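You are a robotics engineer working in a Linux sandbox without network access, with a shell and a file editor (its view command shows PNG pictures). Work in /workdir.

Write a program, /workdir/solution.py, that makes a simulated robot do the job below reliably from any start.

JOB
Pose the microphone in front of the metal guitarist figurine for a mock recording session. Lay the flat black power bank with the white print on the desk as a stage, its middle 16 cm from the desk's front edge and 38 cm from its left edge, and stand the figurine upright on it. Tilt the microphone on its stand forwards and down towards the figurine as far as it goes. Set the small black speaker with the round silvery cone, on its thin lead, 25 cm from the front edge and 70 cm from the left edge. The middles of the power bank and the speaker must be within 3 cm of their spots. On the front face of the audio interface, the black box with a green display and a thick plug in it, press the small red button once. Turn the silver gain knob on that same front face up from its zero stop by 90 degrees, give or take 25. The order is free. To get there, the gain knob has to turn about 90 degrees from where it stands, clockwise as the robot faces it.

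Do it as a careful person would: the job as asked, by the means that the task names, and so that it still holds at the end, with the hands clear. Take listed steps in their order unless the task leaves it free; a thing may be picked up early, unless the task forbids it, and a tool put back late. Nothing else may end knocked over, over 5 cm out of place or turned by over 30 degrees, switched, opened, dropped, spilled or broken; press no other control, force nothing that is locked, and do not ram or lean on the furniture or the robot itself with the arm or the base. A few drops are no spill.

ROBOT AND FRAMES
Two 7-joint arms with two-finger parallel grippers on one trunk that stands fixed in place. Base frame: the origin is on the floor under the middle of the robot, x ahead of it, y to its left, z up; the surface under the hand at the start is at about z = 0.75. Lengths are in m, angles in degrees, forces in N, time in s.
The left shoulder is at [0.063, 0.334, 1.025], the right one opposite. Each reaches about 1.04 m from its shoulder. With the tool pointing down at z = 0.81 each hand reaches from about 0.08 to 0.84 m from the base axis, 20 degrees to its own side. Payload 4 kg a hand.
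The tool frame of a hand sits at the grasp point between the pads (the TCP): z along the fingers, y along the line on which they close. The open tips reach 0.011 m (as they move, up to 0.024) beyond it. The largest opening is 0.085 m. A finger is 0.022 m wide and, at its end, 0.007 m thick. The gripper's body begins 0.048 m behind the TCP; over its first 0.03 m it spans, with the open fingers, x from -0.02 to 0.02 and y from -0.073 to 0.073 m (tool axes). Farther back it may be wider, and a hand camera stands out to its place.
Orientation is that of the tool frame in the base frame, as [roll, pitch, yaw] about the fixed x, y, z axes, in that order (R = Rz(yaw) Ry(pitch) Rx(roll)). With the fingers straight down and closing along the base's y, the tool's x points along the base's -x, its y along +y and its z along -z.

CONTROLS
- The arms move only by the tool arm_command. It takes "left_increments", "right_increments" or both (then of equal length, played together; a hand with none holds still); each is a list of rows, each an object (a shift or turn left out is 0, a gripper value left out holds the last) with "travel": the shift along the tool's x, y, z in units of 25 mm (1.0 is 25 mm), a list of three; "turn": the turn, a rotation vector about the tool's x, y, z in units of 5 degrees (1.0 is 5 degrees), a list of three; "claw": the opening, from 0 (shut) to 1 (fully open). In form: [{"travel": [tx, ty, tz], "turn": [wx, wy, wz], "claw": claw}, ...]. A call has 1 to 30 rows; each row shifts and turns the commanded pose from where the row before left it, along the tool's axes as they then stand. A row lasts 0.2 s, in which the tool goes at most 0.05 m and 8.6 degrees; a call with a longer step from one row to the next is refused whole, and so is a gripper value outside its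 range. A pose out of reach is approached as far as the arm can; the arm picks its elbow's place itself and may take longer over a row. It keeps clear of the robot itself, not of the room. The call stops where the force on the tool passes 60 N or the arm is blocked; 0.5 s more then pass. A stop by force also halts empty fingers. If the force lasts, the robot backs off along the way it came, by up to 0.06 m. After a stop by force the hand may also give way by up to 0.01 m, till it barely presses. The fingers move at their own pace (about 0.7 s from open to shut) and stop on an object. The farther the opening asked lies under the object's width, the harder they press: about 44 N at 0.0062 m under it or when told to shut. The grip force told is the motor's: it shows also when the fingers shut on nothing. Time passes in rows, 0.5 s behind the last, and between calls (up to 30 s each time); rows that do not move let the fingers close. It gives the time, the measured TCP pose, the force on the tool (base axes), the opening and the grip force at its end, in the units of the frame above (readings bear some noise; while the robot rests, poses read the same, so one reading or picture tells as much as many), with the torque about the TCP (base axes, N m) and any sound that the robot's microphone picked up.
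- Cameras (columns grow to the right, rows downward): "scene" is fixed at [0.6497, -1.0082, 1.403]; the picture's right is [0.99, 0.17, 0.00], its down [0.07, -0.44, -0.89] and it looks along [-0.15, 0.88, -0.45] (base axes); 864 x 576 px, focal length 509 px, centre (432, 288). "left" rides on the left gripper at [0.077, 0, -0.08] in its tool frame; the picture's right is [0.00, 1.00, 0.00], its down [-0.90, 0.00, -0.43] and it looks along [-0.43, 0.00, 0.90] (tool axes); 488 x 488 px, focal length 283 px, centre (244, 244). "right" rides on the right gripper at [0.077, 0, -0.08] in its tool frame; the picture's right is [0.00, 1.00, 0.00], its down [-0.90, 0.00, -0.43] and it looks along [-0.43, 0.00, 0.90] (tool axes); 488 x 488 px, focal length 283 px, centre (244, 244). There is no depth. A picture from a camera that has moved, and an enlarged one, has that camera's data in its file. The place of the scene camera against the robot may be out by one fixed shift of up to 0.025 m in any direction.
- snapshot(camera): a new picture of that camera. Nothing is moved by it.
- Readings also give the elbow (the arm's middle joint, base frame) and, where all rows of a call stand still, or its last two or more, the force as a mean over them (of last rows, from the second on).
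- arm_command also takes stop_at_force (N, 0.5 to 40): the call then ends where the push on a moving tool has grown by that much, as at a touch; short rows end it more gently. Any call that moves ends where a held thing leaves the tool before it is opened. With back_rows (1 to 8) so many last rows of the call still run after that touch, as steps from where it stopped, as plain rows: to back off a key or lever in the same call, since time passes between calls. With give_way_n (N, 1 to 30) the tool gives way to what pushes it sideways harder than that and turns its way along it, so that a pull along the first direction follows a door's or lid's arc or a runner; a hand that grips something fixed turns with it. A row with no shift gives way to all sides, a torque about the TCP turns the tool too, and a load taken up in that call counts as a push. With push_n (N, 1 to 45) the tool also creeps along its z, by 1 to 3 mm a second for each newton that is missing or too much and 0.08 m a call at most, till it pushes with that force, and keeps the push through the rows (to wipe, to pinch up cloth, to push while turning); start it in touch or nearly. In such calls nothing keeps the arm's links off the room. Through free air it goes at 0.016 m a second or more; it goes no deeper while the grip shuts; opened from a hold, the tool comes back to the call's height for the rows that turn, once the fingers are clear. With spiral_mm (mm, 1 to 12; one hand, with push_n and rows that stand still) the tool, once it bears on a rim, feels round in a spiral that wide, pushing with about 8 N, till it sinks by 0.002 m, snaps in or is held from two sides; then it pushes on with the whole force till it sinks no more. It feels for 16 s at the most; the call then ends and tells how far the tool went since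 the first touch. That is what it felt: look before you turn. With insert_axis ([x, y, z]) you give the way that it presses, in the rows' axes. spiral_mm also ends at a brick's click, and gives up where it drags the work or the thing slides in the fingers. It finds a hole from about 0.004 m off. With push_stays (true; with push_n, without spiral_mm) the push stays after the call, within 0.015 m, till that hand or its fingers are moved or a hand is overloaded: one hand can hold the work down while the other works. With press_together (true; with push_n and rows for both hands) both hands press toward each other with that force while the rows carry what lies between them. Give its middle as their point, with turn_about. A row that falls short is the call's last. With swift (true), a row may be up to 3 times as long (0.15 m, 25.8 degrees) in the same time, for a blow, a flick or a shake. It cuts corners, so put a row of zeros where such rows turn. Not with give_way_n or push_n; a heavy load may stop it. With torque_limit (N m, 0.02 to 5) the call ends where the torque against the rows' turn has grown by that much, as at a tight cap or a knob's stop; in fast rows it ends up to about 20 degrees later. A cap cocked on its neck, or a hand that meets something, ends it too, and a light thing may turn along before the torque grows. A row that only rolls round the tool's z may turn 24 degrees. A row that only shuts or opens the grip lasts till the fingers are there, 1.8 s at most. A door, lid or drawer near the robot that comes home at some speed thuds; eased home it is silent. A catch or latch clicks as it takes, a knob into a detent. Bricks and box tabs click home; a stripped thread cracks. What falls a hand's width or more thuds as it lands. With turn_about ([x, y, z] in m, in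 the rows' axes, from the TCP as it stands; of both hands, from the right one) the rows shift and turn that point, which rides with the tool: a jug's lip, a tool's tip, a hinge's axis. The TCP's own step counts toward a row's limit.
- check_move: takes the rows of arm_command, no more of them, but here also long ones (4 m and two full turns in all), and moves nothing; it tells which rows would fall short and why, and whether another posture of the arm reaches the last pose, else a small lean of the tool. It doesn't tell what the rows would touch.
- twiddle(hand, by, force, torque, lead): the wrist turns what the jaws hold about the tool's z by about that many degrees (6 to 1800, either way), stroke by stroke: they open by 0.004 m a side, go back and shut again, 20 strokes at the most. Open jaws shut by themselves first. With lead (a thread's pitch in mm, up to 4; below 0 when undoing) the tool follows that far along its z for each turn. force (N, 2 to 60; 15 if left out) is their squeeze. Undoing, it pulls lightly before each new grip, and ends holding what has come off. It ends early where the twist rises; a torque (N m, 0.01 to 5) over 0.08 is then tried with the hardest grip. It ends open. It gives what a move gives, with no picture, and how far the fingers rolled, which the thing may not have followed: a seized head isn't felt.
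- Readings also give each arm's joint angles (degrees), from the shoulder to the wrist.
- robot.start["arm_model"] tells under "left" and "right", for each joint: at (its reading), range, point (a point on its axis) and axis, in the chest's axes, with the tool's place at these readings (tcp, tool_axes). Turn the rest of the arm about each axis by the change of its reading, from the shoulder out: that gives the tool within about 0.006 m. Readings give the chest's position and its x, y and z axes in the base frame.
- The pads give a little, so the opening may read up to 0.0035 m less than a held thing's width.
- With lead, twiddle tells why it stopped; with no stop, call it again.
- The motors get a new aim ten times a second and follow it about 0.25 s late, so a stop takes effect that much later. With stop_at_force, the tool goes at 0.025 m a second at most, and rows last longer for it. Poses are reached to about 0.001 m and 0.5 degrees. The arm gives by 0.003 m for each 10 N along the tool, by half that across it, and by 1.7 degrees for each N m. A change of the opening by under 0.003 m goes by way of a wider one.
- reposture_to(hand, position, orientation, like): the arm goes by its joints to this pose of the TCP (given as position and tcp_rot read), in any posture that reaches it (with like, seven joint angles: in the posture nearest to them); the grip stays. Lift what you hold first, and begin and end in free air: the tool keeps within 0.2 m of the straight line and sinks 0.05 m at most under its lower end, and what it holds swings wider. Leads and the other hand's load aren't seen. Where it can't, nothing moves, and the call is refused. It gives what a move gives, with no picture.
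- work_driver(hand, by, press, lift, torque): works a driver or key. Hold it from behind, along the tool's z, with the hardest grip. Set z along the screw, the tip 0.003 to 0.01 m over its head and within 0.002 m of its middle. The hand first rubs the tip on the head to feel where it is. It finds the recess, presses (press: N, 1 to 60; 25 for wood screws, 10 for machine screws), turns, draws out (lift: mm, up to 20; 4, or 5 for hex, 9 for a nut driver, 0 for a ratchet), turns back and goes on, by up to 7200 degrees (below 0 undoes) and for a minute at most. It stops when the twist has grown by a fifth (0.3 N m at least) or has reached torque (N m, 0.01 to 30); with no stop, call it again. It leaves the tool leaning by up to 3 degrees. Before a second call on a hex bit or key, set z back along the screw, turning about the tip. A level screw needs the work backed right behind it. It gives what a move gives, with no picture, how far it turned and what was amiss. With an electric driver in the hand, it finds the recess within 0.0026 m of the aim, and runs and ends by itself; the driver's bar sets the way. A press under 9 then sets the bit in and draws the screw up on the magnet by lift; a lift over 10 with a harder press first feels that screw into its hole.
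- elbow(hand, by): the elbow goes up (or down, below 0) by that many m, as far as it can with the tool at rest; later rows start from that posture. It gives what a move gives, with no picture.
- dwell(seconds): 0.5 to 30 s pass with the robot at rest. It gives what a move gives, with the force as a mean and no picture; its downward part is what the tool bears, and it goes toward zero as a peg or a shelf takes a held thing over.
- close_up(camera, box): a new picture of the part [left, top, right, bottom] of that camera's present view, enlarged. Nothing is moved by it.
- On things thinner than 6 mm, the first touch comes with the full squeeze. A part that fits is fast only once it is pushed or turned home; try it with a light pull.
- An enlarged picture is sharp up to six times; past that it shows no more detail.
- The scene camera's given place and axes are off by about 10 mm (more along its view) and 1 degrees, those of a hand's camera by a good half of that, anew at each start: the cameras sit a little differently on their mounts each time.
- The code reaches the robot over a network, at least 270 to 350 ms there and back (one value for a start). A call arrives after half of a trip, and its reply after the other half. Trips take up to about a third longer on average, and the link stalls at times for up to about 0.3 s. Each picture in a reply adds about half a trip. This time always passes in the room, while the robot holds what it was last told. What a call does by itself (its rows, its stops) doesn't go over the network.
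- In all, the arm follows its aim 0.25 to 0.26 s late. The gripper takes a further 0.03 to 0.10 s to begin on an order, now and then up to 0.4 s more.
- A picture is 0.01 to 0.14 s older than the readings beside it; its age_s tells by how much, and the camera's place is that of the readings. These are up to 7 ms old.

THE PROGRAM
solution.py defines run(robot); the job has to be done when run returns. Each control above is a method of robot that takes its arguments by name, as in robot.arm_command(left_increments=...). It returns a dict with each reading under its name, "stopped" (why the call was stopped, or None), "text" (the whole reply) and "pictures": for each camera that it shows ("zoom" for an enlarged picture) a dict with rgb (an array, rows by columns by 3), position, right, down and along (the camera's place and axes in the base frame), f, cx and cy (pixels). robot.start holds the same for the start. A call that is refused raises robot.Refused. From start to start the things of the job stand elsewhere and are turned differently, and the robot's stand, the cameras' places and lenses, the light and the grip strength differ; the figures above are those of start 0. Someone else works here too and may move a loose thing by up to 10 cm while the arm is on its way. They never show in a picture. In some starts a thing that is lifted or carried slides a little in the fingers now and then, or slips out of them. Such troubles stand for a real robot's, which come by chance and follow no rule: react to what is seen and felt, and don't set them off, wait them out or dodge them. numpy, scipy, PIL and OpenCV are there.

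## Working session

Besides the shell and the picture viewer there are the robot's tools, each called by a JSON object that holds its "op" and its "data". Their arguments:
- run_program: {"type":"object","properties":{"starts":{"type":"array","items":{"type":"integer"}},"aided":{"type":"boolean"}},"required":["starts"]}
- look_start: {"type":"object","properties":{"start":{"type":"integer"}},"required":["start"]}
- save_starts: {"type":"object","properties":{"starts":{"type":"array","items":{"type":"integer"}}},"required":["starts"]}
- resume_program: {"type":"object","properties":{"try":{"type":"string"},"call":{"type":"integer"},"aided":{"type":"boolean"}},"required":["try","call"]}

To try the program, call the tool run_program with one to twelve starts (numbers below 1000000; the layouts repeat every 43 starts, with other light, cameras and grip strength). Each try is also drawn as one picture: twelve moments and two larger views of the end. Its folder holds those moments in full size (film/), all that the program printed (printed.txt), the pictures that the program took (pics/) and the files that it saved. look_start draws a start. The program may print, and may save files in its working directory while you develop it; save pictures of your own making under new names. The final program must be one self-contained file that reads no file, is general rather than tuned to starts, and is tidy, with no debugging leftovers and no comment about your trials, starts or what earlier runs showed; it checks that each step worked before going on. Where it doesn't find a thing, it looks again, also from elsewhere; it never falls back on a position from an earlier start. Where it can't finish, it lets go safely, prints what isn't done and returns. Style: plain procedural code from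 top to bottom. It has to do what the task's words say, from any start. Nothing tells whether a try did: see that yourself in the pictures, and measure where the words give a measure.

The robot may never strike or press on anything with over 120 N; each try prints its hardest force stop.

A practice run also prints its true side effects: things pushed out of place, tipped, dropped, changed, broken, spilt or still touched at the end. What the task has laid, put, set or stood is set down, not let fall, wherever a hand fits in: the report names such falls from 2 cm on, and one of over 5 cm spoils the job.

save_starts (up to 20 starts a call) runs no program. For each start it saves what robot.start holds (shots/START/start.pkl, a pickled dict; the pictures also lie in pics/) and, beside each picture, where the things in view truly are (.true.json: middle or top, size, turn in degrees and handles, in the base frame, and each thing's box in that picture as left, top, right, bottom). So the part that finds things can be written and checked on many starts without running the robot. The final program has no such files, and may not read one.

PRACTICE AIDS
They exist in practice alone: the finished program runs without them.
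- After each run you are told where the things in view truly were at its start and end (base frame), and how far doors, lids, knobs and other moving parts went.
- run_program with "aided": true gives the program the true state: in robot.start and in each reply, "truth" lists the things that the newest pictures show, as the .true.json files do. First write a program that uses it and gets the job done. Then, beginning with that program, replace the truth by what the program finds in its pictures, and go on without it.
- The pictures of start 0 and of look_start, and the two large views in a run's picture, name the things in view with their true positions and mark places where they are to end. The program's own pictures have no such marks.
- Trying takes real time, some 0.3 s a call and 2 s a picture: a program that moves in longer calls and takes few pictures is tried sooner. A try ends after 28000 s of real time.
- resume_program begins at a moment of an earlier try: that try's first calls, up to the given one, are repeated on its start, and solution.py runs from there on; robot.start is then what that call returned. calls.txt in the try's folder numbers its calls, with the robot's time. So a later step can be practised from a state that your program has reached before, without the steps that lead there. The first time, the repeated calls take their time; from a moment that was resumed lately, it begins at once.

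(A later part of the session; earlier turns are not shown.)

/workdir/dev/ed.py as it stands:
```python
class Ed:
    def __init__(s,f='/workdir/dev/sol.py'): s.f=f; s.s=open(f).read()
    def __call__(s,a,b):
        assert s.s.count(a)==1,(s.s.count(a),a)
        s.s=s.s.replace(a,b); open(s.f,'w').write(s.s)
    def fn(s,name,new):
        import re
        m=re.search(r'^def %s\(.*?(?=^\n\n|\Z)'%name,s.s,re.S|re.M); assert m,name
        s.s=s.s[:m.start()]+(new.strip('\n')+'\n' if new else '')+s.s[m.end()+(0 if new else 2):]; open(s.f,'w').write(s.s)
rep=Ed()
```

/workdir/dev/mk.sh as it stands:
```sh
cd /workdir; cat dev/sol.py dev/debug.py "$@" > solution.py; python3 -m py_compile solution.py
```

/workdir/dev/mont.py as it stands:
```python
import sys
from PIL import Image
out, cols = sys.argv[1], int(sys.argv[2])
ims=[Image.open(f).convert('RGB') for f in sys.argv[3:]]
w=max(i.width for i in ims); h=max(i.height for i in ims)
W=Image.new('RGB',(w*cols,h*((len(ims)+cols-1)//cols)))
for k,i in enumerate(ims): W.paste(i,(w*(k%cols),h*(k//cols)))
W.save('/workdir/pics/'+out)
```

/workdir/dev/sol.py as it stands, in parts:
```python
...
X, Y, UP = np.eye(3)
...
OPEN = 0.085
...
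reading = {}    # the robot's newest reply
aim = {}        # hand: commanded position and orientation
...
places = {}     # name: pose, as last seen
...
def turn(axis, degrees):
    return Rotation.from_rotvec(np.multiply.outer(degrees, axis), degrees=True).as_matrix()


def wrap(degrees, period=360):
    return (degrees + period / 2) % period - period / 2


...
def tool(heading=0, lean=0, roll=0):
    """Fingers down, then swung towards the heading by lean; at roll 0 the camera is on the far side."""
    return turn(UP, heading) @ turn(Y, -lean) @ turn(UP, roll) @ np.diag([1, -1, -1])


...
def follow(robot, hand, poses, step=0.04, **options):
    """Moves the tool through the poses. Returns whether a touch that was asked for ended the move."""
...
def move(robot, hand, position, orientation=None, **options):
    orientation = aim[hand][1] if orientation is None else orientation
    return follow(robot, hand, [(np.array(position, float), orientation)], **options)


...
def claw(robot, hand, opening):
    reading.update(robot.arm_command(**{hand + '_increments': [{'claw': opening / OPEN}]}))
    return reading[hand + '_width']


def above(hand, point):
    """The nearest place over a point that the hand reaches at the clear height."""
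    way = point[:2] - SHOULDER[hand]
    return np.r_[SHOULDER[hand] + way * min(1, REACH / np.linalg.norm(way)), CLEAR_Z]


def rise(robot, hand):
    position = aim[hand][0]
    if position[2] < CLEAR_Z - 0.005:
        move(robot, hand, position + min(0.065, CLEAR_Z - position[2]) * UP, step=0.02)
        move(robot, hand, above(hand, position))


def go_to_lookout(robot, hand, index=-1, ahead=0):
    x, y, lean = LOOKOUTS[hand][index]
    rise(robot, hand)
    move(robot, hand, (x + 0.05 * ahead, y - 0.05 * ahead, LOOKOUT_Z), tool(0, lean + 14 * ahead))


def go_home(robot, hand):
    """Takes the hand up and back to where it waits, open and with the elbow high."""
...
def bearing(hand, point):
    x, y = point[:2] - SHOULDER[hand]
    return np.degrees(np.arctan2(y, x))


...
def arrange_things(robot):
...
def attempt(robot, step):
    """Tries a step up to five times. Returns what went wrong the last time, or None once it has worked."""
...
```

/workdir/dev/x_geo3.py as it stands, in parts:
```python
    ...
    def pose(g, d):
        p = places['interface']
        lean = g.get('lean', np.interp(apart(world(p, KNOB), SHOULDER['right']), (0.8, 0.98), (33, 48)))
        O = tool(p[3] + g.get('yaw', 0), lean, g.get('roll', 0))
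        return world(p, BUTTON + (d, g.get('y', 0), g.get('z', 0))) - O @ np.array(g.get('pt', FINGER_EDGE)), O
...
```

{"op": "resume_program", "data": {"try": "029_start39", "call": 126}}

```text
start 39: the program ran to its end; ended at 268 s after 5 calls; force stops 0; side effects: none; picture: runs/030_start39/film.png
truly, at the start (base frame, m): power bank middle [0.448, 0.079, 0.76], turned -90.0 degrees; desk front strip top [0.455, -0.3, 0.75], turned -90.0 degrees; guitarist figurine middle [0.453, -0.036, 0.839], turned -11.0 degrees; microphone middle [0.856, 0.195, 1.135], turned to -20.0 degrees (shut -25.0, open 25.0); gain knob middle [0.941, -0.103, 0.774], turned to 0.0 degrees (shut 0.0, open 270.0); small speaker middle [0.673, -0.432, 0.758], turned -166.0 degrees
truly, at the end (base frame, m): power bank middle [0.469, 0.181, 0.76], turned 180.0 degrees; desk front strip top [0.455, -0.3, 0.75], turned -90.0 degrees; guitarist figurine middle [0.474, 0.189, 0.859], turned 65.0 degrees; microphone middle [0.856, 0.195, 1.135], turned to -20.0 degrees (shut -25.0, open 25.0); gain knob middle [0.941, -0.103, 0.774], turned to 0.0 degrees (shut 0.0, open 270.0); small speaker middle [0.56, -0.137, 0.758], turned -166.0 degrees; speaker lead middle [0.607, -0.167, 0.751]; jack plug middle [0.66, -0.108, 0.755], turned -91.0 degrees; patch cable middle [0.707, -0.048, 0.753]; plush toy middle [0.681, 0.028, 0.771]; red wire middle [0.763, -0.238, 0.762]; left control key middle [0.765, -0.285, 0.775], slid to -0.0 (shut 0.0, open 0.004); jack plug middle [0.79, -0.047, 0.755], turned -25.0 degrees; mute button middle [0.646, 0.115, 0.781], slid to -0.0 (shut 0.0, open 0.003); system key middle [0.767, -0.309, 0.775], slid to -0.0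 (shut 0.0, open 0.004); left shift key middle [0.785, -0.292, 0.776], slid to -0.0 (shut 0.0, open 0.004)
truly, parts that move: microphone turns from -25 (shut) to 25 (open) degrees: -20 at the start, -20 to -20 on the way, -20 at the end; gain knob turns from 0 (shut) to 270 (open) degrees: 0 at the start, 0 to 0 on the way, 0 at the end; head thumb screw turns from 0 (shut) to 180 (open) degrees: 0 at the start, 0 to 0 on the way, 0 at the end; mute button slides from 0 (shut) to 3 (open) mm: -0 at the start, -0 to -0 on the way, -0 at the end; microphone pole slides from 0 (shut) to 60 (open) mm: -0 at the start, -0 to -0 on the way, -0 at the end; space key slides from 0 (shut) to 4 (open) mm: -0 at the start, -0 to -0 on the way, -0 at the end; left alt key slides from 0 (shut) to 4 (open) mm: -0 at the start, -0 to -0 on the way, -0 at the end; system key slides from 0 (shut) to 4 (open) mm: -0 at the start, -0 to -0 on the way, -0 at the end
1, 0.4, 0.7]
right_ft_torque: [0.0, 0.0, 0.03]
right_width: 0.0514
right_grip_force: 0.0
right_joint angles: [54.1, 69.1, 113.5, 72.1, -75.5, 117.4, -175.4]
right_elbow: [0.304, -0.0195, 1.1705]
right hand out of reach, approached as far as the arm can: row 1 (row 1: joint 6, 7 at its end (1 is at the shoulder); short by 0.012 m and 7.0 degrees)
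right joints allow a turn about the tool's z of: [0.0, -360.0]
chest position: [-0.0, -0.0002, 1.025]
chest axes: [[1.0, 0.0, 0.0], [0.0, 1.0, 0.0], [0.0, 0.0, 1.0]]
the right hand fell short
clock: 266.3
left_position: [0.4795, 0.3179, 1.1163]
left_tcp_rot: [-179.9, 0.1, 0.0]
left_contact_force: [-0.1, -0.1, 0.1]
left_ft_torque: [0.0, -0.03, 0.01]
left_width: 0.085
left_grip_force: 0.0
left_joint angles: [5.1, 14.5, 4.9, 76.6, -1.1, 89.0, -0.4]
left_elbow: [0.1655, 0.3276, 1.4333]
right_position: [0.5588, -0.1395, 1.0002]
right_tcp_rot: [179.8, 0.2, 158.6]
right_contact_force: [0.5, -0.5, -0.9]
right_ft_torque: [-0.01, -0.01, 0.05]
right_width: 0.0514
right_grip_force: 0.1
right_joint angles: [54.1, 69.1, 113.5, 72.1, -75.5, 117.4, -175.4]
right_elbow: [0.3013, -0.0168, 1.1695]
right hand out of reach, approached as far as the arm can: row 1
chest position: [-0.0, -0.0002, 1.025]
chest axes: [[1.0, 0.0, 0.0], [0.0, 1.0, 0.0], [0.0, 0.0, 1.0]]
CHECK right hand would fall short: row 1, 2, 3, 4, 5, 6, 7, 8, 9, 10, 11, 12, 13, 14, 15, 16, 17, 18, 19, 20 (row 1: joint 6, 7 at its end (1 is at the shoulder); short by 0.012 m and 7.0 degrees; another posture of the arm reaches the last pose)
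TEXT clock: 267.8
left_position: [0.4796, 0.3179, 1.1163]
left_tcp_rot: [-179.9, 0.2, 0.0]
left_contact_force: [-0.1, -0.3, -0.1]
left_ft_torque: [0.02, 0.0, 0.01]
left_width: 0.085
left_grip_force: 0.1
left_joint angles: [5.1, 14.5, 4.9, 76.6, -1.1, 89.0, -0.4]
left_elbow: [0.1655, 0.3276, 1.4333]
right_position: [0.5575, -0.1424, 1.0001]
right_tcp_rot: [179.4, 0.6, 157.6]
right_contact_force: [-0.3, -0.9, -0.4]
right_ft_torque: [0.0, 0.01, -0.03]
right_width: 0.0514
right_grip_force: 0.0
right_joint angles: [54.3, 69.1, 113.7, 73.3, -75.4, 117.0, -175.5]
right_elbow: [0.3025, -0.0162, 1.1692]
right hand out of reach, approached as far as the arm can: row 1 (row 1: joint 6, 7 at its end (1 is at the shoulder); short by 0.011 m and 7.0 degrees)
right joints allow a turn about the tool's z of: [0.0, -360.0]
chest position: [-0.0, -0.0002, 1.025]
chest axes: [[1.0, 0.0, 0.0], [0.0, 1.0, 0.0], [0.0, 0.0, 1.0]]
the right hand fell short
```

```bash
cd /workdir && cp dev/sol.py solution.py; for d in runs/027_start* runs/022_start*; do echo "$d true $(grep -o 's\[[^]]*\][-0-9]*' $d/log.txt | head -1) :: $(grep 'FIND speaker' $d/log.txt | sed 's/.*0.75, //; s/) .*//' | tr '\n' ' ') maxq7 $(grep ' r \[' $d/log.txt | grep -E 'carry|pick|bring' | sed 's/.* q \[//; s/\].*//' | awk -F, '{a=$7<0?-$7:$7; if(a>m)m=a} END{print m}') L $(grep ' l \[' $d/log.txt | grep -E 'carry|pick|bring' | sed 's/.* q \[//; s/\].*//' | awk -F, '{a=$7<0?-$7:$7; if(a>m)m=a} END{print m}')"; done; cat dev/dv3.py; python3 dev/mont.py m1 3 runs/029_start42/pics/{387_right,395_right,391_left}.png runs/029_start40/pics/{002_left,010_left}.png runs/029_start39/pics/136_right.png; ls -t pics | head -1
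```

```text
runs/027_start0 true s[0.639,-0.478,0.758]-139 :: -138.637], [0.59, 0.88] -138.9092], [0.59, 0.86]  maxq7  66 L  83
runs/027_start10 true s[0.625,-0.417,0.758]58 :: 58.3247], [0.54, 0.88] 57.734], [0.55, 0.89]  maxq7  75 L  57
runs/027_start11 true s[0.519,-0.159,0.758]-173 :: -172.941], [0.57, 0.82] -172.1656], [0.61, 0.82]  maxq7  17 L 78
runs/027_start12 true s[0.597,-0.323,0.758]-144 :: 217.223], [0.55, 0.87] 215.8085], [0.56, 0.87]  maxq7  48 L  94
runs/027_start13 true s[0.57,-0.339,0.758]7 :: 7.3696], [0.53, 0.86] 7.6255], [0.51, 0.87]  maxq7  24 L 97
runs/027_start17 true s[0.585,-0.272,0.758]-109 :: -107.7698], [0.54, 0.9] -108.5232], [0.55, 0.9]  maxq7  72 L  53
runs/027_start18 true s[0.735,-0.18,0.758]30 :: 29.3347], [0.5, 0.88] 29.5927], [0.62, 0.85]  maxq7 62 L 106
runs/027_start3 true s[0.557,-0.271,0.758]-7 :: -6.2759], [0.53, 0.9] -6.7852], [0.5, 0.89]  maxq7  16 L 107
runs/027_start4 true s[0.655,-0.202,0.758]100 :: 99.7764], [0.55, 0.88] 100.0547], [0.5, 0.9]  maxq7  90 L 98
runs/027_start6 true s[0.68,-0.197,0.758]145 :: 146.5612], [0.54, 0.86] 145.8412], [0.5, 0.89]  maxq7  48 L 108
runs/027_start8 true s[0.716,-0.069,0.758]90 :: 90.0614], [0.48, 0.91] 90.0762], [0.52, 0.92]  maxq7  74 L 100
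runs/027_start9 true s[0.612,-0.25,0.758]69 :: 69.9124], [0.54, 0.88] 69.3293], [0.56, 0.88]  maxq7  68 L  68
runs/022_start1 true s[0.622,-0.339,0.758]106 :: 106.7246], [0.5, 0.88] 106.3017], [0.41, 0.9]  maxq7 67 L 108
runs/022_start13 true s[0.57,-0.339,0.758]7 :: 7.3689], [0.53, 0.86] 6.6217], [0.55, 0.84]  maxq7  23 L 97
runs/022_start14 true s[0.607,-0.263,0.758]-24 :: -24.1534], [0.44, 0.82] -22.8446], [0.5, 0.85]  maxq7  142 L  90
runs/022_start15 true s[0.515,-0.178,0.758]44 :: 43.9212], [0.59, 0.91] 44.4095], [0.51, 0.91]  maxq7  35 L  60
runs/022_start16 true s[0.613,-0.111,0.758]-174 :: -174.1527], [0.59, 0.89] -173.8988], [0.58, 0.9]  maxq7  18 L 100
runs/022_start17 true s[0.585,-0.272,0.758]-109 :: -108.2445], [0.54, 0.89] -108.5894], [0.5, 0.91]  maxq7  58 L  52
runs/022_start18 true s[0.735,-0.18,0.758]30 :: 29.8281], [0.59, 0.87] 30.1571], [0.62, 0.85]  maxq7  27 L 108
runs/022_start19 true s[0.584,-0.129,0.758]-160 :: 200.7971], [0.59, 0.87] 200.9005], [0.6, 0.87]  maxq7  20 L  66
runs/022_start2 true s[0.638,-0.435,0.758]33 :: 33.4569], [0.45, 0.89] 33.1197], [0.58, 0.87]  maxq7  52 L 112
runs/022_start5 true s[0.657,-0.205,0.758]-99 :: -99.0971], [0.56, 0.89] -98.9778], [0.52, 0.9]  maxq7  74 L  82
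runs/022_start6 true s[0.68,-0.197,0.758]145 :: 146.5493], [0.51, 0.89] 145.2295], [0.48, 0.89]  maxq7  76 L  47
runs/022_start7 true s[0.573,-0.274,0.758]-73 :: -73.0805], [0.52, 0.89] -72.6011], [0.48, 0.87]  maxq7  108 L 106
import pickle,glob,sys,time,re
sys.path.insert(0,'/workdir/dev')
import sol
from sol import *
from dv import crop,sheet,truth
np.set_printoptions(suppress=True,linewidth=220,precision=3)
KEY={'p':'power bank','g':'figurine','s':'speaker'}
def load(f,mnt=None):
    d=pickle.load(open(f,'rb')); reading.update(d['state'])
    v=make_view(d['hand'],d['pic'],d['pic']['f']>320)
    v['T']={t['name']:t for t in d['state'].get('truth',[])}; v['n']=f.split('/')[-1][:-4]; v['places']=d.get('places')
    mount.update(mnt or d['mount'])
    return mounted(v)
def parts(V,name,p): return np.array([agreement(V,q,p)[0] for q in OUTLINES[name]])
def surveys(run):
    F=sorted(glob.glob(run+'/*survey-lookout_views.pkl')); out=[]; i=0
    n=[int(f.split('/')[-1][:3]) for f in F]
    H=[pickle.load(open(f,'rb'))['hand'][0] for f in F]
    while i+3<len(F):
        if H[i:i+4]==list('llrr'): out.append(F[i:i+4]); i+=4
        else: i+=1
    return out
def alltruth(V):
    T={}; [T.update(v['T']) for v in V]; return {'T':T}
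btn_028.pngTraceback (most recent call last):
    format = EXTENSION[ext]
             ~~~~~~~~~^^^^^
KeyError: ''

The above exception was the direct cause of the following exception:

Traceback (most recent call last):
  File "/workdir/dev/mont.py", line 8, in <module>
    W.save('/workdir/pics/'+out)
    ~~~~~~^^^^^^^^^^^^^^^^^^^^^^
ValueError: unknown file extension: 
```

```bash
cd /workdir && python3 dev/mont.py m1.png 3 runs/029_start42/pics/{387_right,395_right,391_left}.png runs/029_start40/pics/{002_left,010_left}.png runs/029_start39/pics/136_right.png; ls runs/029_start40/pics | head -16 | tr '\n' ' '
```

```text
000_left.json 000_left.png 000_right.json 000_right.png 000_scene.json 000_scene.png 002_left.json 002_left.png 005_right.json 005_right.png 007_left.json 007_left.png 010_left.json 010_left.png 012_right.json 012_right.png 
```

View /workdir/pics/m1.png

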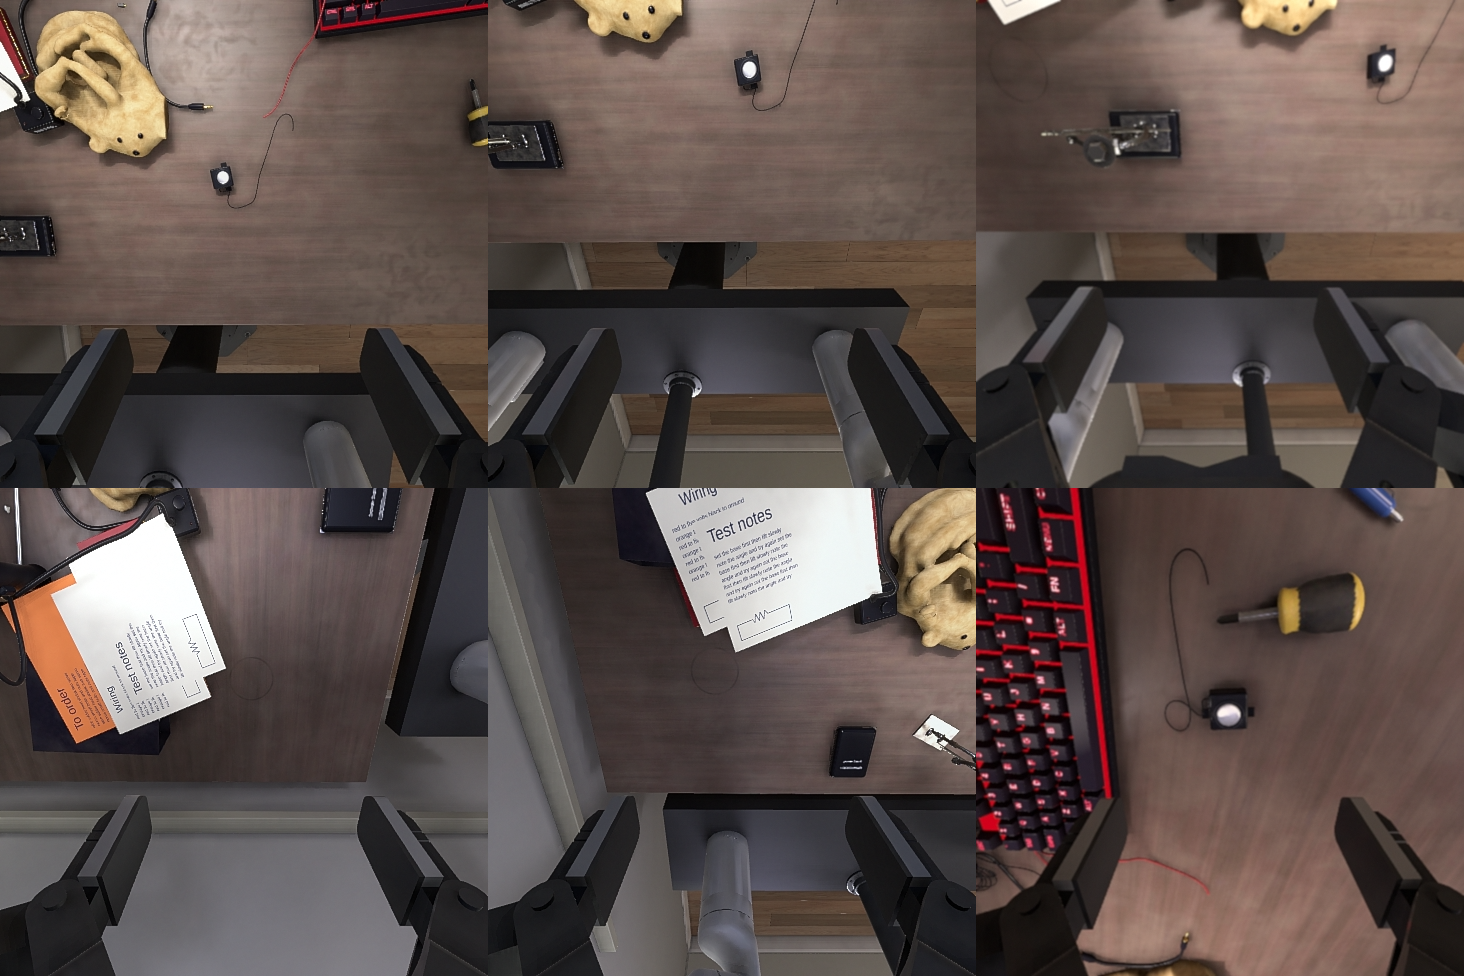

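```bash
cd /workdir/dev && python3 - <<'E'
from ed import rep
rep('''    move(robot, hand, above(hand, pose), tool((bearing(hand, pose) + pose[3]) / 2))
''','''    easy_roll = (bearing(hand, pose) + pose[3]) / 2
    move(robot, hand, above(hand, pose), tool(easy_roll))
''')
rep('''pose = np.r_[places[name][:3], pose[3] + wrap(places[name][3] - pose[3], 180)]''','''pose = np.r_[places[name][:3], easy_roll + wrap(places[name][3] - easy_roll, 180)]''')
rep.fn('go_home','''def go_home(robot, hand):
    """Takes the hand up and back to where it waits: open, with the wrist unwound and the elbow high."""
    rise(robot, hand)
    position, orientation = aim[hand]
    unwound = orientation @ turn(UP, reading[hand + '_joint angles'][-1])
    follow(robot, hand, [(position, unwound), (position, tool(bearing(hand, position)))])
    go_to_lookout(robot, hand)
    reading.update(robot.elbow(hand=hand, by=0.1))
    claw(robot, hand, OPEN)
''')
E
cat > xs2.py <<'E'

def _run(robot):
    reading.update(robot.start)
    attempt(robot, get_bearings)
    for _ in range(2):
        try:
            arrange_things(robot); break
        except Trouble as e: print(e)
E
cd /workdir; sh dev/mk.sh dev/xs2.py
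```

```text
(no output)
```

{"op": "run_program", "data": {"starts": [39,40,42,14], "aided": true}}

```text
start 39: the program ran to its end; ended at 208 s after 98 calls; force stops 0; side effects: none; picture: runs/031_start39/film.png
truly, at the start (base frame, m): power bank middle [0.448, 0.079, 0.76], turned -90.0 degrees; desk front strip top [0.455, -0.3, 0.75], turned -90.0 degrees; guitarist figurine middle [0.453, -0.036, 0.839], turned -11.0 degrees; microphone middle [0.856, 0.195, 1.135], turned to -20.0 degrees (shut -25.0, open 25.0); gain knob middle [0.941, -0.103, 0.774], turned to 0.0 degrees (shut 0.0, open 270.0); small speaker middle [0.673, -0.432, 0.758], turned -166.0 degrees
truly, at the end (base frame, m): power bank middle [0.47, 0.183, 0.76], turned -179.0 degrees; desk front strip top [0.455, -0.3, 0.75], turned -90.0 degrees; guitarist figurine middle [0.473, 0.192, 0.859], turned 66.0 degrees; microphone middle [0.856, 0.195, 1.135], turned to -20.0 degrees (shut -25.0, open 25.0); gain knob middle [0.941, -0.103, 0.774], turned to 0.0 degrees (shut 0.0, open 270.0); small speaker middle [0.673, -0.432, 0.758], turned -166.0 degrees; mute button middle [0.646, 0.115, 0.781], slid to -0.0 (shut 0.0, open 0.003); mute box middle [0.651, 0.124, 0.764], turned -74.0 degrees; white test notes sheet middle [0.696, 0.246, 0.802], its own corners [[0.59, 0.318, 0.806], [0.665, 0.124, 0.778], [0.803, 0.176, 0.785], [0.727, 0.366, 0.836]], 100% lying open; white wiring sheet middle [0.72, 0.288, 0.814], its own corners [[0.613, 0.358, 0.82], [0.69, 0.168, 0.78], [0.828, 0.22, 0.798], [0.749, 0.409, 0.846]], 100% lying open; mute box lead middle [0.743, 0.167, 0.816]; red tin lid middle [0.704, 0.267, 0.77], turned -72.0 degrees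; red tin middle [0.704, 0.267, 0.762], turned -72.0 degrees; plush toy middle [0.681, 0.028, 0.771]; stubby screwdriver middle [0.65, -0.51, 0.766], turned 20.0 degrees; orange paper sheet middle [0.788, 0.301, 0.819], its own corners [[0.679, 0.367, 0.834], [0.761, 0.18, 0.785], [0.898, 0.235, 0.803], [0.815, 0.422, 0.85]], 100% lying open
truly, parts that move: microphone turns from -25 (shut) to 25 (open) degrees: -20 at the start, -20 to -20 on the way, -20 at the end; gain knob turns from 0 (shut) to 270 (open) degrees: 0 at the start, 0 to 0 on the way, 0 at the end; head thumb screw turns from 0 (shut) to 180 (open) degrees: 0 at the start, 0 to 0 on the way, 0 at the end; mute button slides from 0 (shut) to 3 (open) mm: -0 at the start, -0 to -0 on the way, -0 at the end; microphone pole slides from 0 (shut) to 60 (open) mm: -0 at the start, -0 to -0 on the way, -0 at the end; space key slides from 0 (shut) to 4 (open) mm: -0 at the start, -0 to -0 on the way, -0 at the end; left alt key slides from 0 (shut) to 4 (open) mm: -0 at the start, -0 to -0 on the way, -0 at the end; system key slides from 0 (shut) to 4 (open) mm: -0 at the start, -0 to -0 on the way, -0 at the end
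the left hand fell short
the left hand fell short

start 40: the program ran to its end; ended at 216 s after 107 calls; force stops 0; side effects: none; picture: runs/031_start40/film.png
truly, at the start (base frame, m): power bank middle [0.309, 0.109, 0.76], turned -90.0 degrees; desk front strip top [0.355, -0.3, 0.75], turned -90.0 degrees; guitarist figurine middle [0.336, -0.043, 0.839], turned -141.0 degrees; microphone middle [0.756, 0.195, 1.135], turned to -20.0 degrees (shut -25.0, open 25.0); gain knob middle [0.841, -0.103, 0.774], turned to 0.0 degrees (shut 0.0, open 270.0); small speaker middle [0.49, -0.186, 0.758], turned 161.0 degrees
truly, at the end (base frame, m): power bank middle [0.369, 0.202, 0.76], turned 180.0 degrees; desk front strip top [0.355, -0.3, 0.75], turned -90.0 degrees; guitarist figurine middle [0.372, 0.209, 0.859], turned 66.0 degrees; microphone middle [0.756, 0.195, 1.135], turned to -20.0 degrees (shut -25.0, open 25.0); phantom power button middle [0.849, -0.124, 0.774], slid to -0.0 (shut 0.0, open 0.003); gain knob middle [0.841, -0.103, 0.774], turned to 0.0 degrees (shut 0.0, open 270.0); small speaker middle [0.459, -0.118, 0.758], turned 161.0 degrees; microphone lead middle [0.756, 0.239, 0.959]; head thumb screw middle [0.772, 0.178, 1.03], turned to 0.0 degrees (shut 0.0, open 180.0); white wiring sheet middle [0.62, 0.288, 0.814], its own corners [[0.513, 0.358, 0.82], [0.59, 0.168, 0.78], [0.728, 0.22, 0.798], [0.649, 0.409, 0.846]], 100% lying open; white test notes sheet middle [0.596, 0.246, 0.802], its own corners [[0.49, 0.318, 0.806], [0.565, 0.124, 0.778], [0.703, 0.176, 0.785], [0.627, 0.366, 0.836]], 100% lying open; microphone pole middle [0.769, 0.2, 0.952], slid to -0.0 (shut 0.0, open 0.06);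 space key middle [0.679, -0.403, 0.775], slid to -0.0 (shut 0.0, open 0.004); orange paper sheet middle [0.688, 0.301, 0.819], its own corners [[0.579, 0.367, 0.834], [0.661, 0.18, 0.785], [0.798, 0.235, 0.803], [0.715, 0.422, 0.85]], 100% lying open; left alt key middle [0.67, -0.332, 0.775], slid to -0.0 (shut 0.0, open 0.004); v key middle [0.695, -0.379, 0.775], slid to -0.0 (shut 0.0, open 0.004)
truly, parts that move: microphone turns from -25 (shut) to 25 (open) degrees: -20 at the start, -20 to -20 on the way, -20 at the end; gain knob turns from 0 (shut) to 270 (open) degrees: 0 at the start, 0 to 0 on the way, 0 at the end; head thumb screw turns from 0 (shut) to 180 (open) degrees: 0 at the start, 0 to 0 on the way, 0 at the end; microphone pole slides from 0 (shut) to 60 (open) mm: -0 at the start, -0 to -0 on the way, -0 at the end; mute button slides from 0 (shut) to 3 (open) mm: -0 at the start, -0 to -0 on the way, -0 at the end; space key slides from 0 (shut) to 4 (open) mm: -0 at the start, -0 to -0 on the way, -0 at the end; left alt key slides from 0 (shut) to 4 (open) mm: -0 at the start, -0 to -0 on the way, -0 at the end; c key slides from 0 (shut) to 4 (open) mm: -0 at the start, -0 to -0 on the way, -0 at the end

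start 42: the program ran to its end; ended at 215 s after 107 calls; force stops 0; side effects: none; picture: runs/031_start42/film.png
truly, at the start (base frame, m): power bank middle [0.445, -0.003, 0.76], turned -90.0 degrees; desk front strip top [0.455, -0.3, 0.75], turned -90.0 degrees; guitarist figurine middle [0.452, -0.132, 0.839], turned 121.0 degrees; microphone middle [0.856, 0.195, 1.135], turned to -20.0 degrees (shut -25.0, open 25.0); gain knob middle [0.941, -0.103, 0.774], turned to 0.0 degrees (shut 0.0, open 270.0); small speaker middle [0.695, -0.386, 0.758], turned 12.0 degrees
truly, at the end (base frame, m): power bank middle [0.471, 0.183, 0.76], turned -180.0 degrees; desk front strip top [0.455, -0.3, 0.75], turned -90.0 degrees; guitarist figurine middle [0.476, 0.19, 0.859], turned 66.0 degrees; microphone middle [0.856, 0.195, 1.135], turned to -20.0 degrees (shut -25.0, open 25.0); gain knob middle [0.941, -0.103, 0.774], turned to 0.0 degrees (shut 0.0, open 270.0); small speaker middle [0.559, -0.139, 0.758], turned 11.0 degrees; stubby screwdriver middle [0.65, -0.51, 0.766], turned 20.0 degrees; white wiring sheet middle [0.72, 0.288, 0.814], its own corners [[0.613, 0.358, 0.82], [0.69, 0.168, 0.78], [0.828, 0.22, 0.798], [0.749, 0.409, 0.846]], 100% lying open; white test notes sheet middle [0.696, 0.246, 0.802], its own corners [[0.59, 0.318, 0.806], [0.665, 0.124, 0.778], [0.803, 0.176, 0.785], [0.727, 0.366, 0.836]], 100% lying open; space key middle [0.779, -0.403, 0.775], slid to -0.0 (shut 0.0, open 0.004); left alt key middle [0.77, -0.332, 0.775], slid to -0.0 (shut 0.0, open 0.004); system key middle [0.767, -0.309, 0.775], slid to -0.0 (shut 0.0, open 0.004); red tin lid middle [0.704, 0.267, 0.77], turned -72.0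 degrees; microphone lead middle [0.856, 0.239, 0.959]; left control key middle [0.765, -0.285, 0.775], slid to -0.0 (shut 0.0, open 0.004); v key middle [0.795, -0.379, 0.775], slid to -0.0 (shut 0.0, open 0.004)
truly, parts that move: microphone turns from -25 (shut) to 25 (open) degrees: -20 at the start, -20 to -20 on the way, -20 at the end; gain knob turns from 0 (shut) to 270 (open) degrees: 0 at the start, 0 to 0 on the way, 0 at the end; mute button slides from 0 (shut) to 3 (open) mm: -0 at the start, -0 to -0 on the way, -0 at the end; microphone pole slides from 0 (shut) to 60 (open) mm: -0 at the start, -0 to -0 on the way, -0 at the end; space key slides from 0 (shut) to 4 (open) mm: -0 at the start, -0 to -0 on the way, -0 at the end; left alt key slides from 0 (shut) to 4 (open) mm: -0 at the start, -0 to -0 on the way, -0 at the end; system key slides from 0 (shut) to 4 (open) mm: -0 at the start, -0 to -0 on the way, -0 at the end; v key slides from 0 (shut) to 4 (open) mm: -0 at the start, -0 to -0 on the way, -0 at the end

start 14: the program ran to its end; ended at 217 s after 110 calls; force stops 0; side effects: none; picture: runs/031_start14/film.png
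truly, at the start (base frame, m): power bank middle [0.368, 0.189, 0.76], turned -90.0 degrees; desk front strip top [0.405, -0.25, 0.75], turned -90.0 degrees; guitarist figurine middle [0.398, 0.019, 0.839], turned 53.0 degrees; microphone middle [0.806, 0.245, 1.135], turned to -20.0 degrees (shut -25.0, open 25.0); gain knob middle [0.891, -0.053, 0.774], turned to 0.0 degrees (shut 0.0, open 270.0); small speaker middle [0.607, -0.263, 0.758], turned -24.0 degrees
truly, at the end (base frame, m): power bank middle [0.42, 0.23, 0.76], turned -180.0 degrees; desk front strip top [0.405, -0.25, 0.75], turned -90.0 degrees; guitarist figurine middle [0.426, 0.238, 0.859], turned 67.0 degrees; microphone middle [0.806, 0.245, 1.135], turned to -20.0 degrees (shut -25.0, open 25.0); gain knob middle [0.891, -0.053, 0.774], turned to 0.0 degrees (shut 0.0, open 270.0); small speaker middle [0.51, -0.089, 0.758], turned -24.0 degrees; white test notes sheet middle [0.646, 0.296, 0.802], its own corners [[0.54, 0.368, 0.806], [0.615, 0.174, 0.778], [0.753, 0.226, 0.785], [0.677, 0.416, 0.836]], 100% lying open; white wiring sheet middle [0.67, 0.338, 0.814], its own corners [[0.563, 0.408, 0.82], [0.64, 0.218, 0.78], [0.778, 0.27, 0.798], [0.699, 0.459, 0.846]], 100% lying open; stubby screwdriver middle [0.6, -0.46, 0.766], turned 20.0 degrees; microphone lead middle [0.806, 0.289, 0.959]; head thumb screw middle [0.822, 0.228, 1.03], turned to 0.0 degrees (shut 0.0, open 180.0); microphone pole middle [0.819, 0.25, 0.952], slid to -0.0 (shut 0.0, open 0.06); space key middle [0.729, -0.353, 0.775], slid to -0.0 (shut 0.0, open 0.004); mute box lead middle [0.693, 0.217, 0.816]; right alt key middle [0.738, -0.424, 0.775], slid to -0.0 (shut 0.0, open 0.004); red tin lid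 middle [0.654, 0.317, 0.77], turned -72.0 degrees
truly, parts that move: microphone turns from -25 (shut) to 25 (open) degrees: -20 at the start, -20 to -20 on the way, -20 at the end; gain knob turns from 0 (shut) to 270 (open) degrees: 0 at the start, 0 to 0 on the way, 0 at the end; head thumb screw turns from 0 (shut) to 180 (open) degrees: 0 at the start, 0 to 0 on the way, 0 at the end; microphone pole slides from 0 (shut) to 60 (open) mm: -0 at the start, -0 to -0 on the way, -0 at the end; mute button slides from 0 (shut) to 3 (open) mm: -0 at the start, -0 to -0 on the way, -0 at the end; space key slides from 0 (shut) to 4 (open) mm: -0 at the start, -0 to -0 on the way, -0 at the end; right alt key slides from 0 (shut) to 4 (open) mm: -0 at the start, -0 to -0 on the way, -0 at the end; function key slides from 0 (shut) to 4 (open) mm: -0 at the start, -0 to -0 on the way, -0 at the end
```

```bash
cd /workdir; tail -52 runs/031_start39/log.txt | cut -c1-300 | sed 's/ F \[[^]]*\]//; s/mi-20.*\/[0-9]* //'; grep -h DESK_CORNER runs/031_start*/log.txt
```

```text
   FIND power bank 1 ([0.4465, 0.0788, 0.75, -180.4296], [0.75]) 0.3s
52 113 carry/pick l [0.4442, 0.078, 0.8055] w 0.0851 q [42, 38, 14, 103, -13, 40, -21] e [0.26, 0.16, 1.35]   
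53 PIC 053_pick-check_place.pkl
   FIND power bank 1 ([0.4478, 0.0789, 0.75, -360.4972], [0.79]) 0.3s
54 115 pick/claw l [0.4442, 0.078, 0.8055] w 0.0851 q [42, 38, 14, 103, -13, 40, -21] e [0.26, 0.16, 1.35]   
55 116 carry/pick l [0.449, 0.0788, 0.8059] w 0.0851 q [42, 38, 14, 102, -13, 41, -21] e [0.26, 0.16, 1.36]   
56 118 carry/pick l [0.45, 0.0783, 0.7702] w 0.0851 q [41, 42, 12, 103, -14, 36, -20] e [0.27, 0.15, 1.33]   
57 120 pick/settle l [0.4477, 0.0797, 0.7714] w 0.0851 q [41, 42, 12, 104, -14, 36, -20] e [0.28, 0.15, 1.33]   
58 121 pick/claw l [0.4469, 0.0792, 0.7714] w 0.0661 q [41, 42, 12, 104, -14, 36, -20] e [0.28, 0.15, 1.34]   
59 122 bring/take_along l [0.4465, 0.0796, 0.7874] w 0.0661 q [41, 40, 13, 103, -13, 38, -20] e [0.27, 0.16, 1.34] p[0.448,0.08,0.776]-90/0 g[0.449,-0.07,0.839]-11/0  
60 126 bring/take_along l [0.4688, 0.1833, 0.7868] w 0.0661 q [11, 39, -12, 108, 13, 35, 58] e [0.32, 0.28, 1.35] p[0.469,0.182,0.775]-179/0 g[0.449,-0.07,0.839]-11/0  
61 127 bring/take_along l [0.4692, 0.184, 0.7869] w 0.0661 q [11, 39, -12, 108, 13, 35, 58] e [0.32, 0.28, 1.35] p[0.469,0.183,0.775]-179/0 g[0.449,-0.07,0.839]-11/0  
62 130 bring/set_down l [0.4699, 0.1841, 0.7717] w 0.0661 q [12, 41, -11, 108, 13, 33, 58] e [0.33, 0.28, 1.34] p[0.47,0.183,0.76]-179/0 g[0.449,-0.07,0.839]-11/0 stopped in row 10 (left hand): the force on the tool changed by as much as 
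63 132 carry/claw l [0.4694, 0.1836, 0.7718] w 0.0852 q [12, 40, -11, 108, 14, 32, 58] e [0.33, 0.28, 1.35]   
64 133 go_home/rise l [0.4686, 0.1836, 0.8359] w 0.0852 q [10, 33, -14, 106, 12, 42, 60] e [0.29, 0.3, 1.38]   
65 135 go_home/rise l [0.4688, 0.1841, 0.9993] w 0.0852 q [7, 21, -18, 91, 7, 69, 64] e [0.21, 0.32, 1.42]   
66 141 carry/go_home l [0.4678, 0.1834, 0.9992] w 0.0852 q [17, 19, -4, 92, 2, 68, -1] e [0.2, 0.3, 1.42]   
67 144 go_home/go_to_lookout l [0.4776, 0.3179, 1.1186] w 0.0852 q [4, 14, 4, 77, -1, 89, 0] e [0.16, 0.33, 1.43]   
68 145 carry/go_home l [0.4776, 0.3179, 1.1187] w 0.0852 q [4, 14, 4, 77, -1, 89, 0] e [0.16, 0.33, 1.43]   
69 147 go_home/claw l [0.4776, 0.3179, 1.1187] w 0.0852 q [4, 14, 4, 77, -1, 89, 0] e [0.16, 0.33, 1.43]   
70 149 lookout_views/go_to_lookout l [0.4369, 0.0774, 1.119] w 0.0852 q [30, 20, -6, 69, 2, 91, -35] e [0.18, 0.26, 1.42]   
71 PIC 071_survey-lookout_views.pkl
72 153 lookout_views/go_to_lookout l [0.4806, 0.3224, 1.1168] w 0.0852 q [3, 14, 3, 77, -1, 89, 0] e [0.17, 0.33, 1.43]   
73 PIC 073_survey-lookout_views.pkl
74 157 lookout_views/go_to_lookout r [0.4415, -0.1217, 1.1212] w 0.0853 q [40, 17, 17, 73, -5, 91, -24] e [0.16, -0.25, 1.43]   
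75 PIC 075_survey-lookout_views.pkl
76 161 lookout_views/go_to_lookout r [0.5591, -0.3974, 1.1175] w 0.0853 q [11, 16, 28, 78, -12, 74, 18] e [0.18, -0.31, 1.43]   
77 PIC 077_survey-lookout_views.pkl
78 172 carry/pick l [0.437, -0.0664, 1.0029] w 0.0852 q [43, 35, -7, 66, 4, 80, -33] e [0.24, 0.17, 1.37]   
79 174 carry/pick l [0.4375, -0.067, 1.0023] w 0.0852 q [46, 35, 0, 66, 0, 79, -60] e [0.23, 0.16, 1.37]   
80 PIC 080_pick-check_place.pkl
   FIND figurine 1 ([0.4397, -0.0669, 0.75, 14.4029], [0.3, 0.58, 0.44]) 0.3s
81 176 carry/pick l [0.4391, -0.0675, 0.966] w 0.0852 q [46, 36, 0, 71, 0, 73, -61] e [0.24, 0.15, 1.37]   
82 PIC 082_pick-check_place.pkl
   FIND figurine 1 ([0.4394, -0.0671, 0.75, 14.0192], [0.26, 0.6, 0.44]) 0.3s
83 179 pick/claw l [0.4392, -0.0675, 0.966] w 0.0705 q [47, 36, 0, 70, 0, 74, -61] e [0.23, 0.15, 1.37]   
84 180 carry/pick l [0.4392, -0.0673, 0.966] w 0.0705 q [46, 36, 0, 70, 0, 74, -60] e [0.24, 0.16, 1.37]   
85 182 carry/pick l [0.4389, -0.0675, 0.9307] w 0.0705 q [46, 38, 0, 74, 0, 69, -60] e [0.25, 0.15, 1.36]   
86 184 pick/claw l [0.4388, -0.0672, 0.9309] w 0.0281 q [46, 38, 0, 74, 0, 69, -60] e [0.24, 0.15, 1.36]   
87 185 bring/take_along l [0.4387, -0.0671, 0.9468] w 0.0281 q [46, 37, 0, 72, 0, 71, -60] e [0.24, 0.15, 1.36] p[0.47,0.183,0.76]-179/0 g[0.449,-0.07,0.855]-11/0  
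88 191 bring/take_along l [0.4687, 0.1835, 0.9682] w 0.0281 q [35, 22, 21, 96, -8, 64, -102] e [0.19, 0.24, 1.41] p[0.47,0.183,0.76]-179/0 g[0.474,0.193,0.876]66/1  
89 PIC 089_bring-check_place.pkl
   FIND power bank 1 ([0.4692, 0.1819, 0.75, -89.8099], [0.53]) 0.3s
90 193 bring/take_along l [0.4679, 0.1817, 0.9668] w 0.0281 q [35, 22, 21, 95, -9, 65, -102] e [0.19, 0.24, 1.42] p[0.47,0.183,0.76]-179/0 g[0.473,0.191,0.875]66/0  
91 196 bring/set_down l [0.4681, 0.182, 0.951] w 0.0281 q [35, 23, 21, 97, -9, 62, -101] e [0.2, 0.24, 1.41] p[0.47,0.183,0.76]-179/0 g[0.473,0.192,0.859]66/0 stopped in row 10 (left hand): the force on the tool changed by as much as was
92 197 carry/claw l [0.4677, 0.1816, 0.9512] w 0.0709 q [35, 23, 21, 97, -9, 62, -101] e [0.2, 0.24, 1.41]   
93 199 go_home/rise l [0.4679, 0.1816, 1.0005] w 0.0709 q [35, 20, 22, 92, -8, 70, -103] e [0.18, 0.25, 1.42]   
94 200 go_home/rise l [0.4679, 0.1815, 1.0003] w 0.0709 q [35, 20, 21, 92, -8, 70, -103] e [0.18, 0.25, 1.42]   
95 204 carry/go_home l [0.4673, 0.1822, 0.9984] w 0.0709 q [62, 69, 121, 93, -65, 117, -175] e [0.26, -0.01, 1.17]   
96 206 carry/go_home l [0.4667, 0.1833, 0.9987] w 0.0709 q [62, 69, 121, 93, -64, 117, -175] e [0.26, -0.01, 1.17]   
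97 207 go_home/go_to_lookout l [0.4674, 0.1839, 0.9992] w 0.0709 q [61, 69, 121, 93, -65, 117, -175] e [0.26, -0.01, 1.17]   
98 208 lookout_views/go_to_lookout l [0.4666, 0.1842, 0.999] w 0.0709 q [61, 69, 121, 94, -64, 117, -175] e [0.26, -0.01, 1.17]   
    DESK_CORNER [0.2596, 0.612, 0.75, 0.1151]
    DESK_CORNER [0.3092, 0.563, 0.75, 0.0813]
    DESK_CORNER [0.2095, 0.582, 0.75, -0.0559]
    DESK_CORNER [0.3101, 0.562, 0.75, -0.0191]
```

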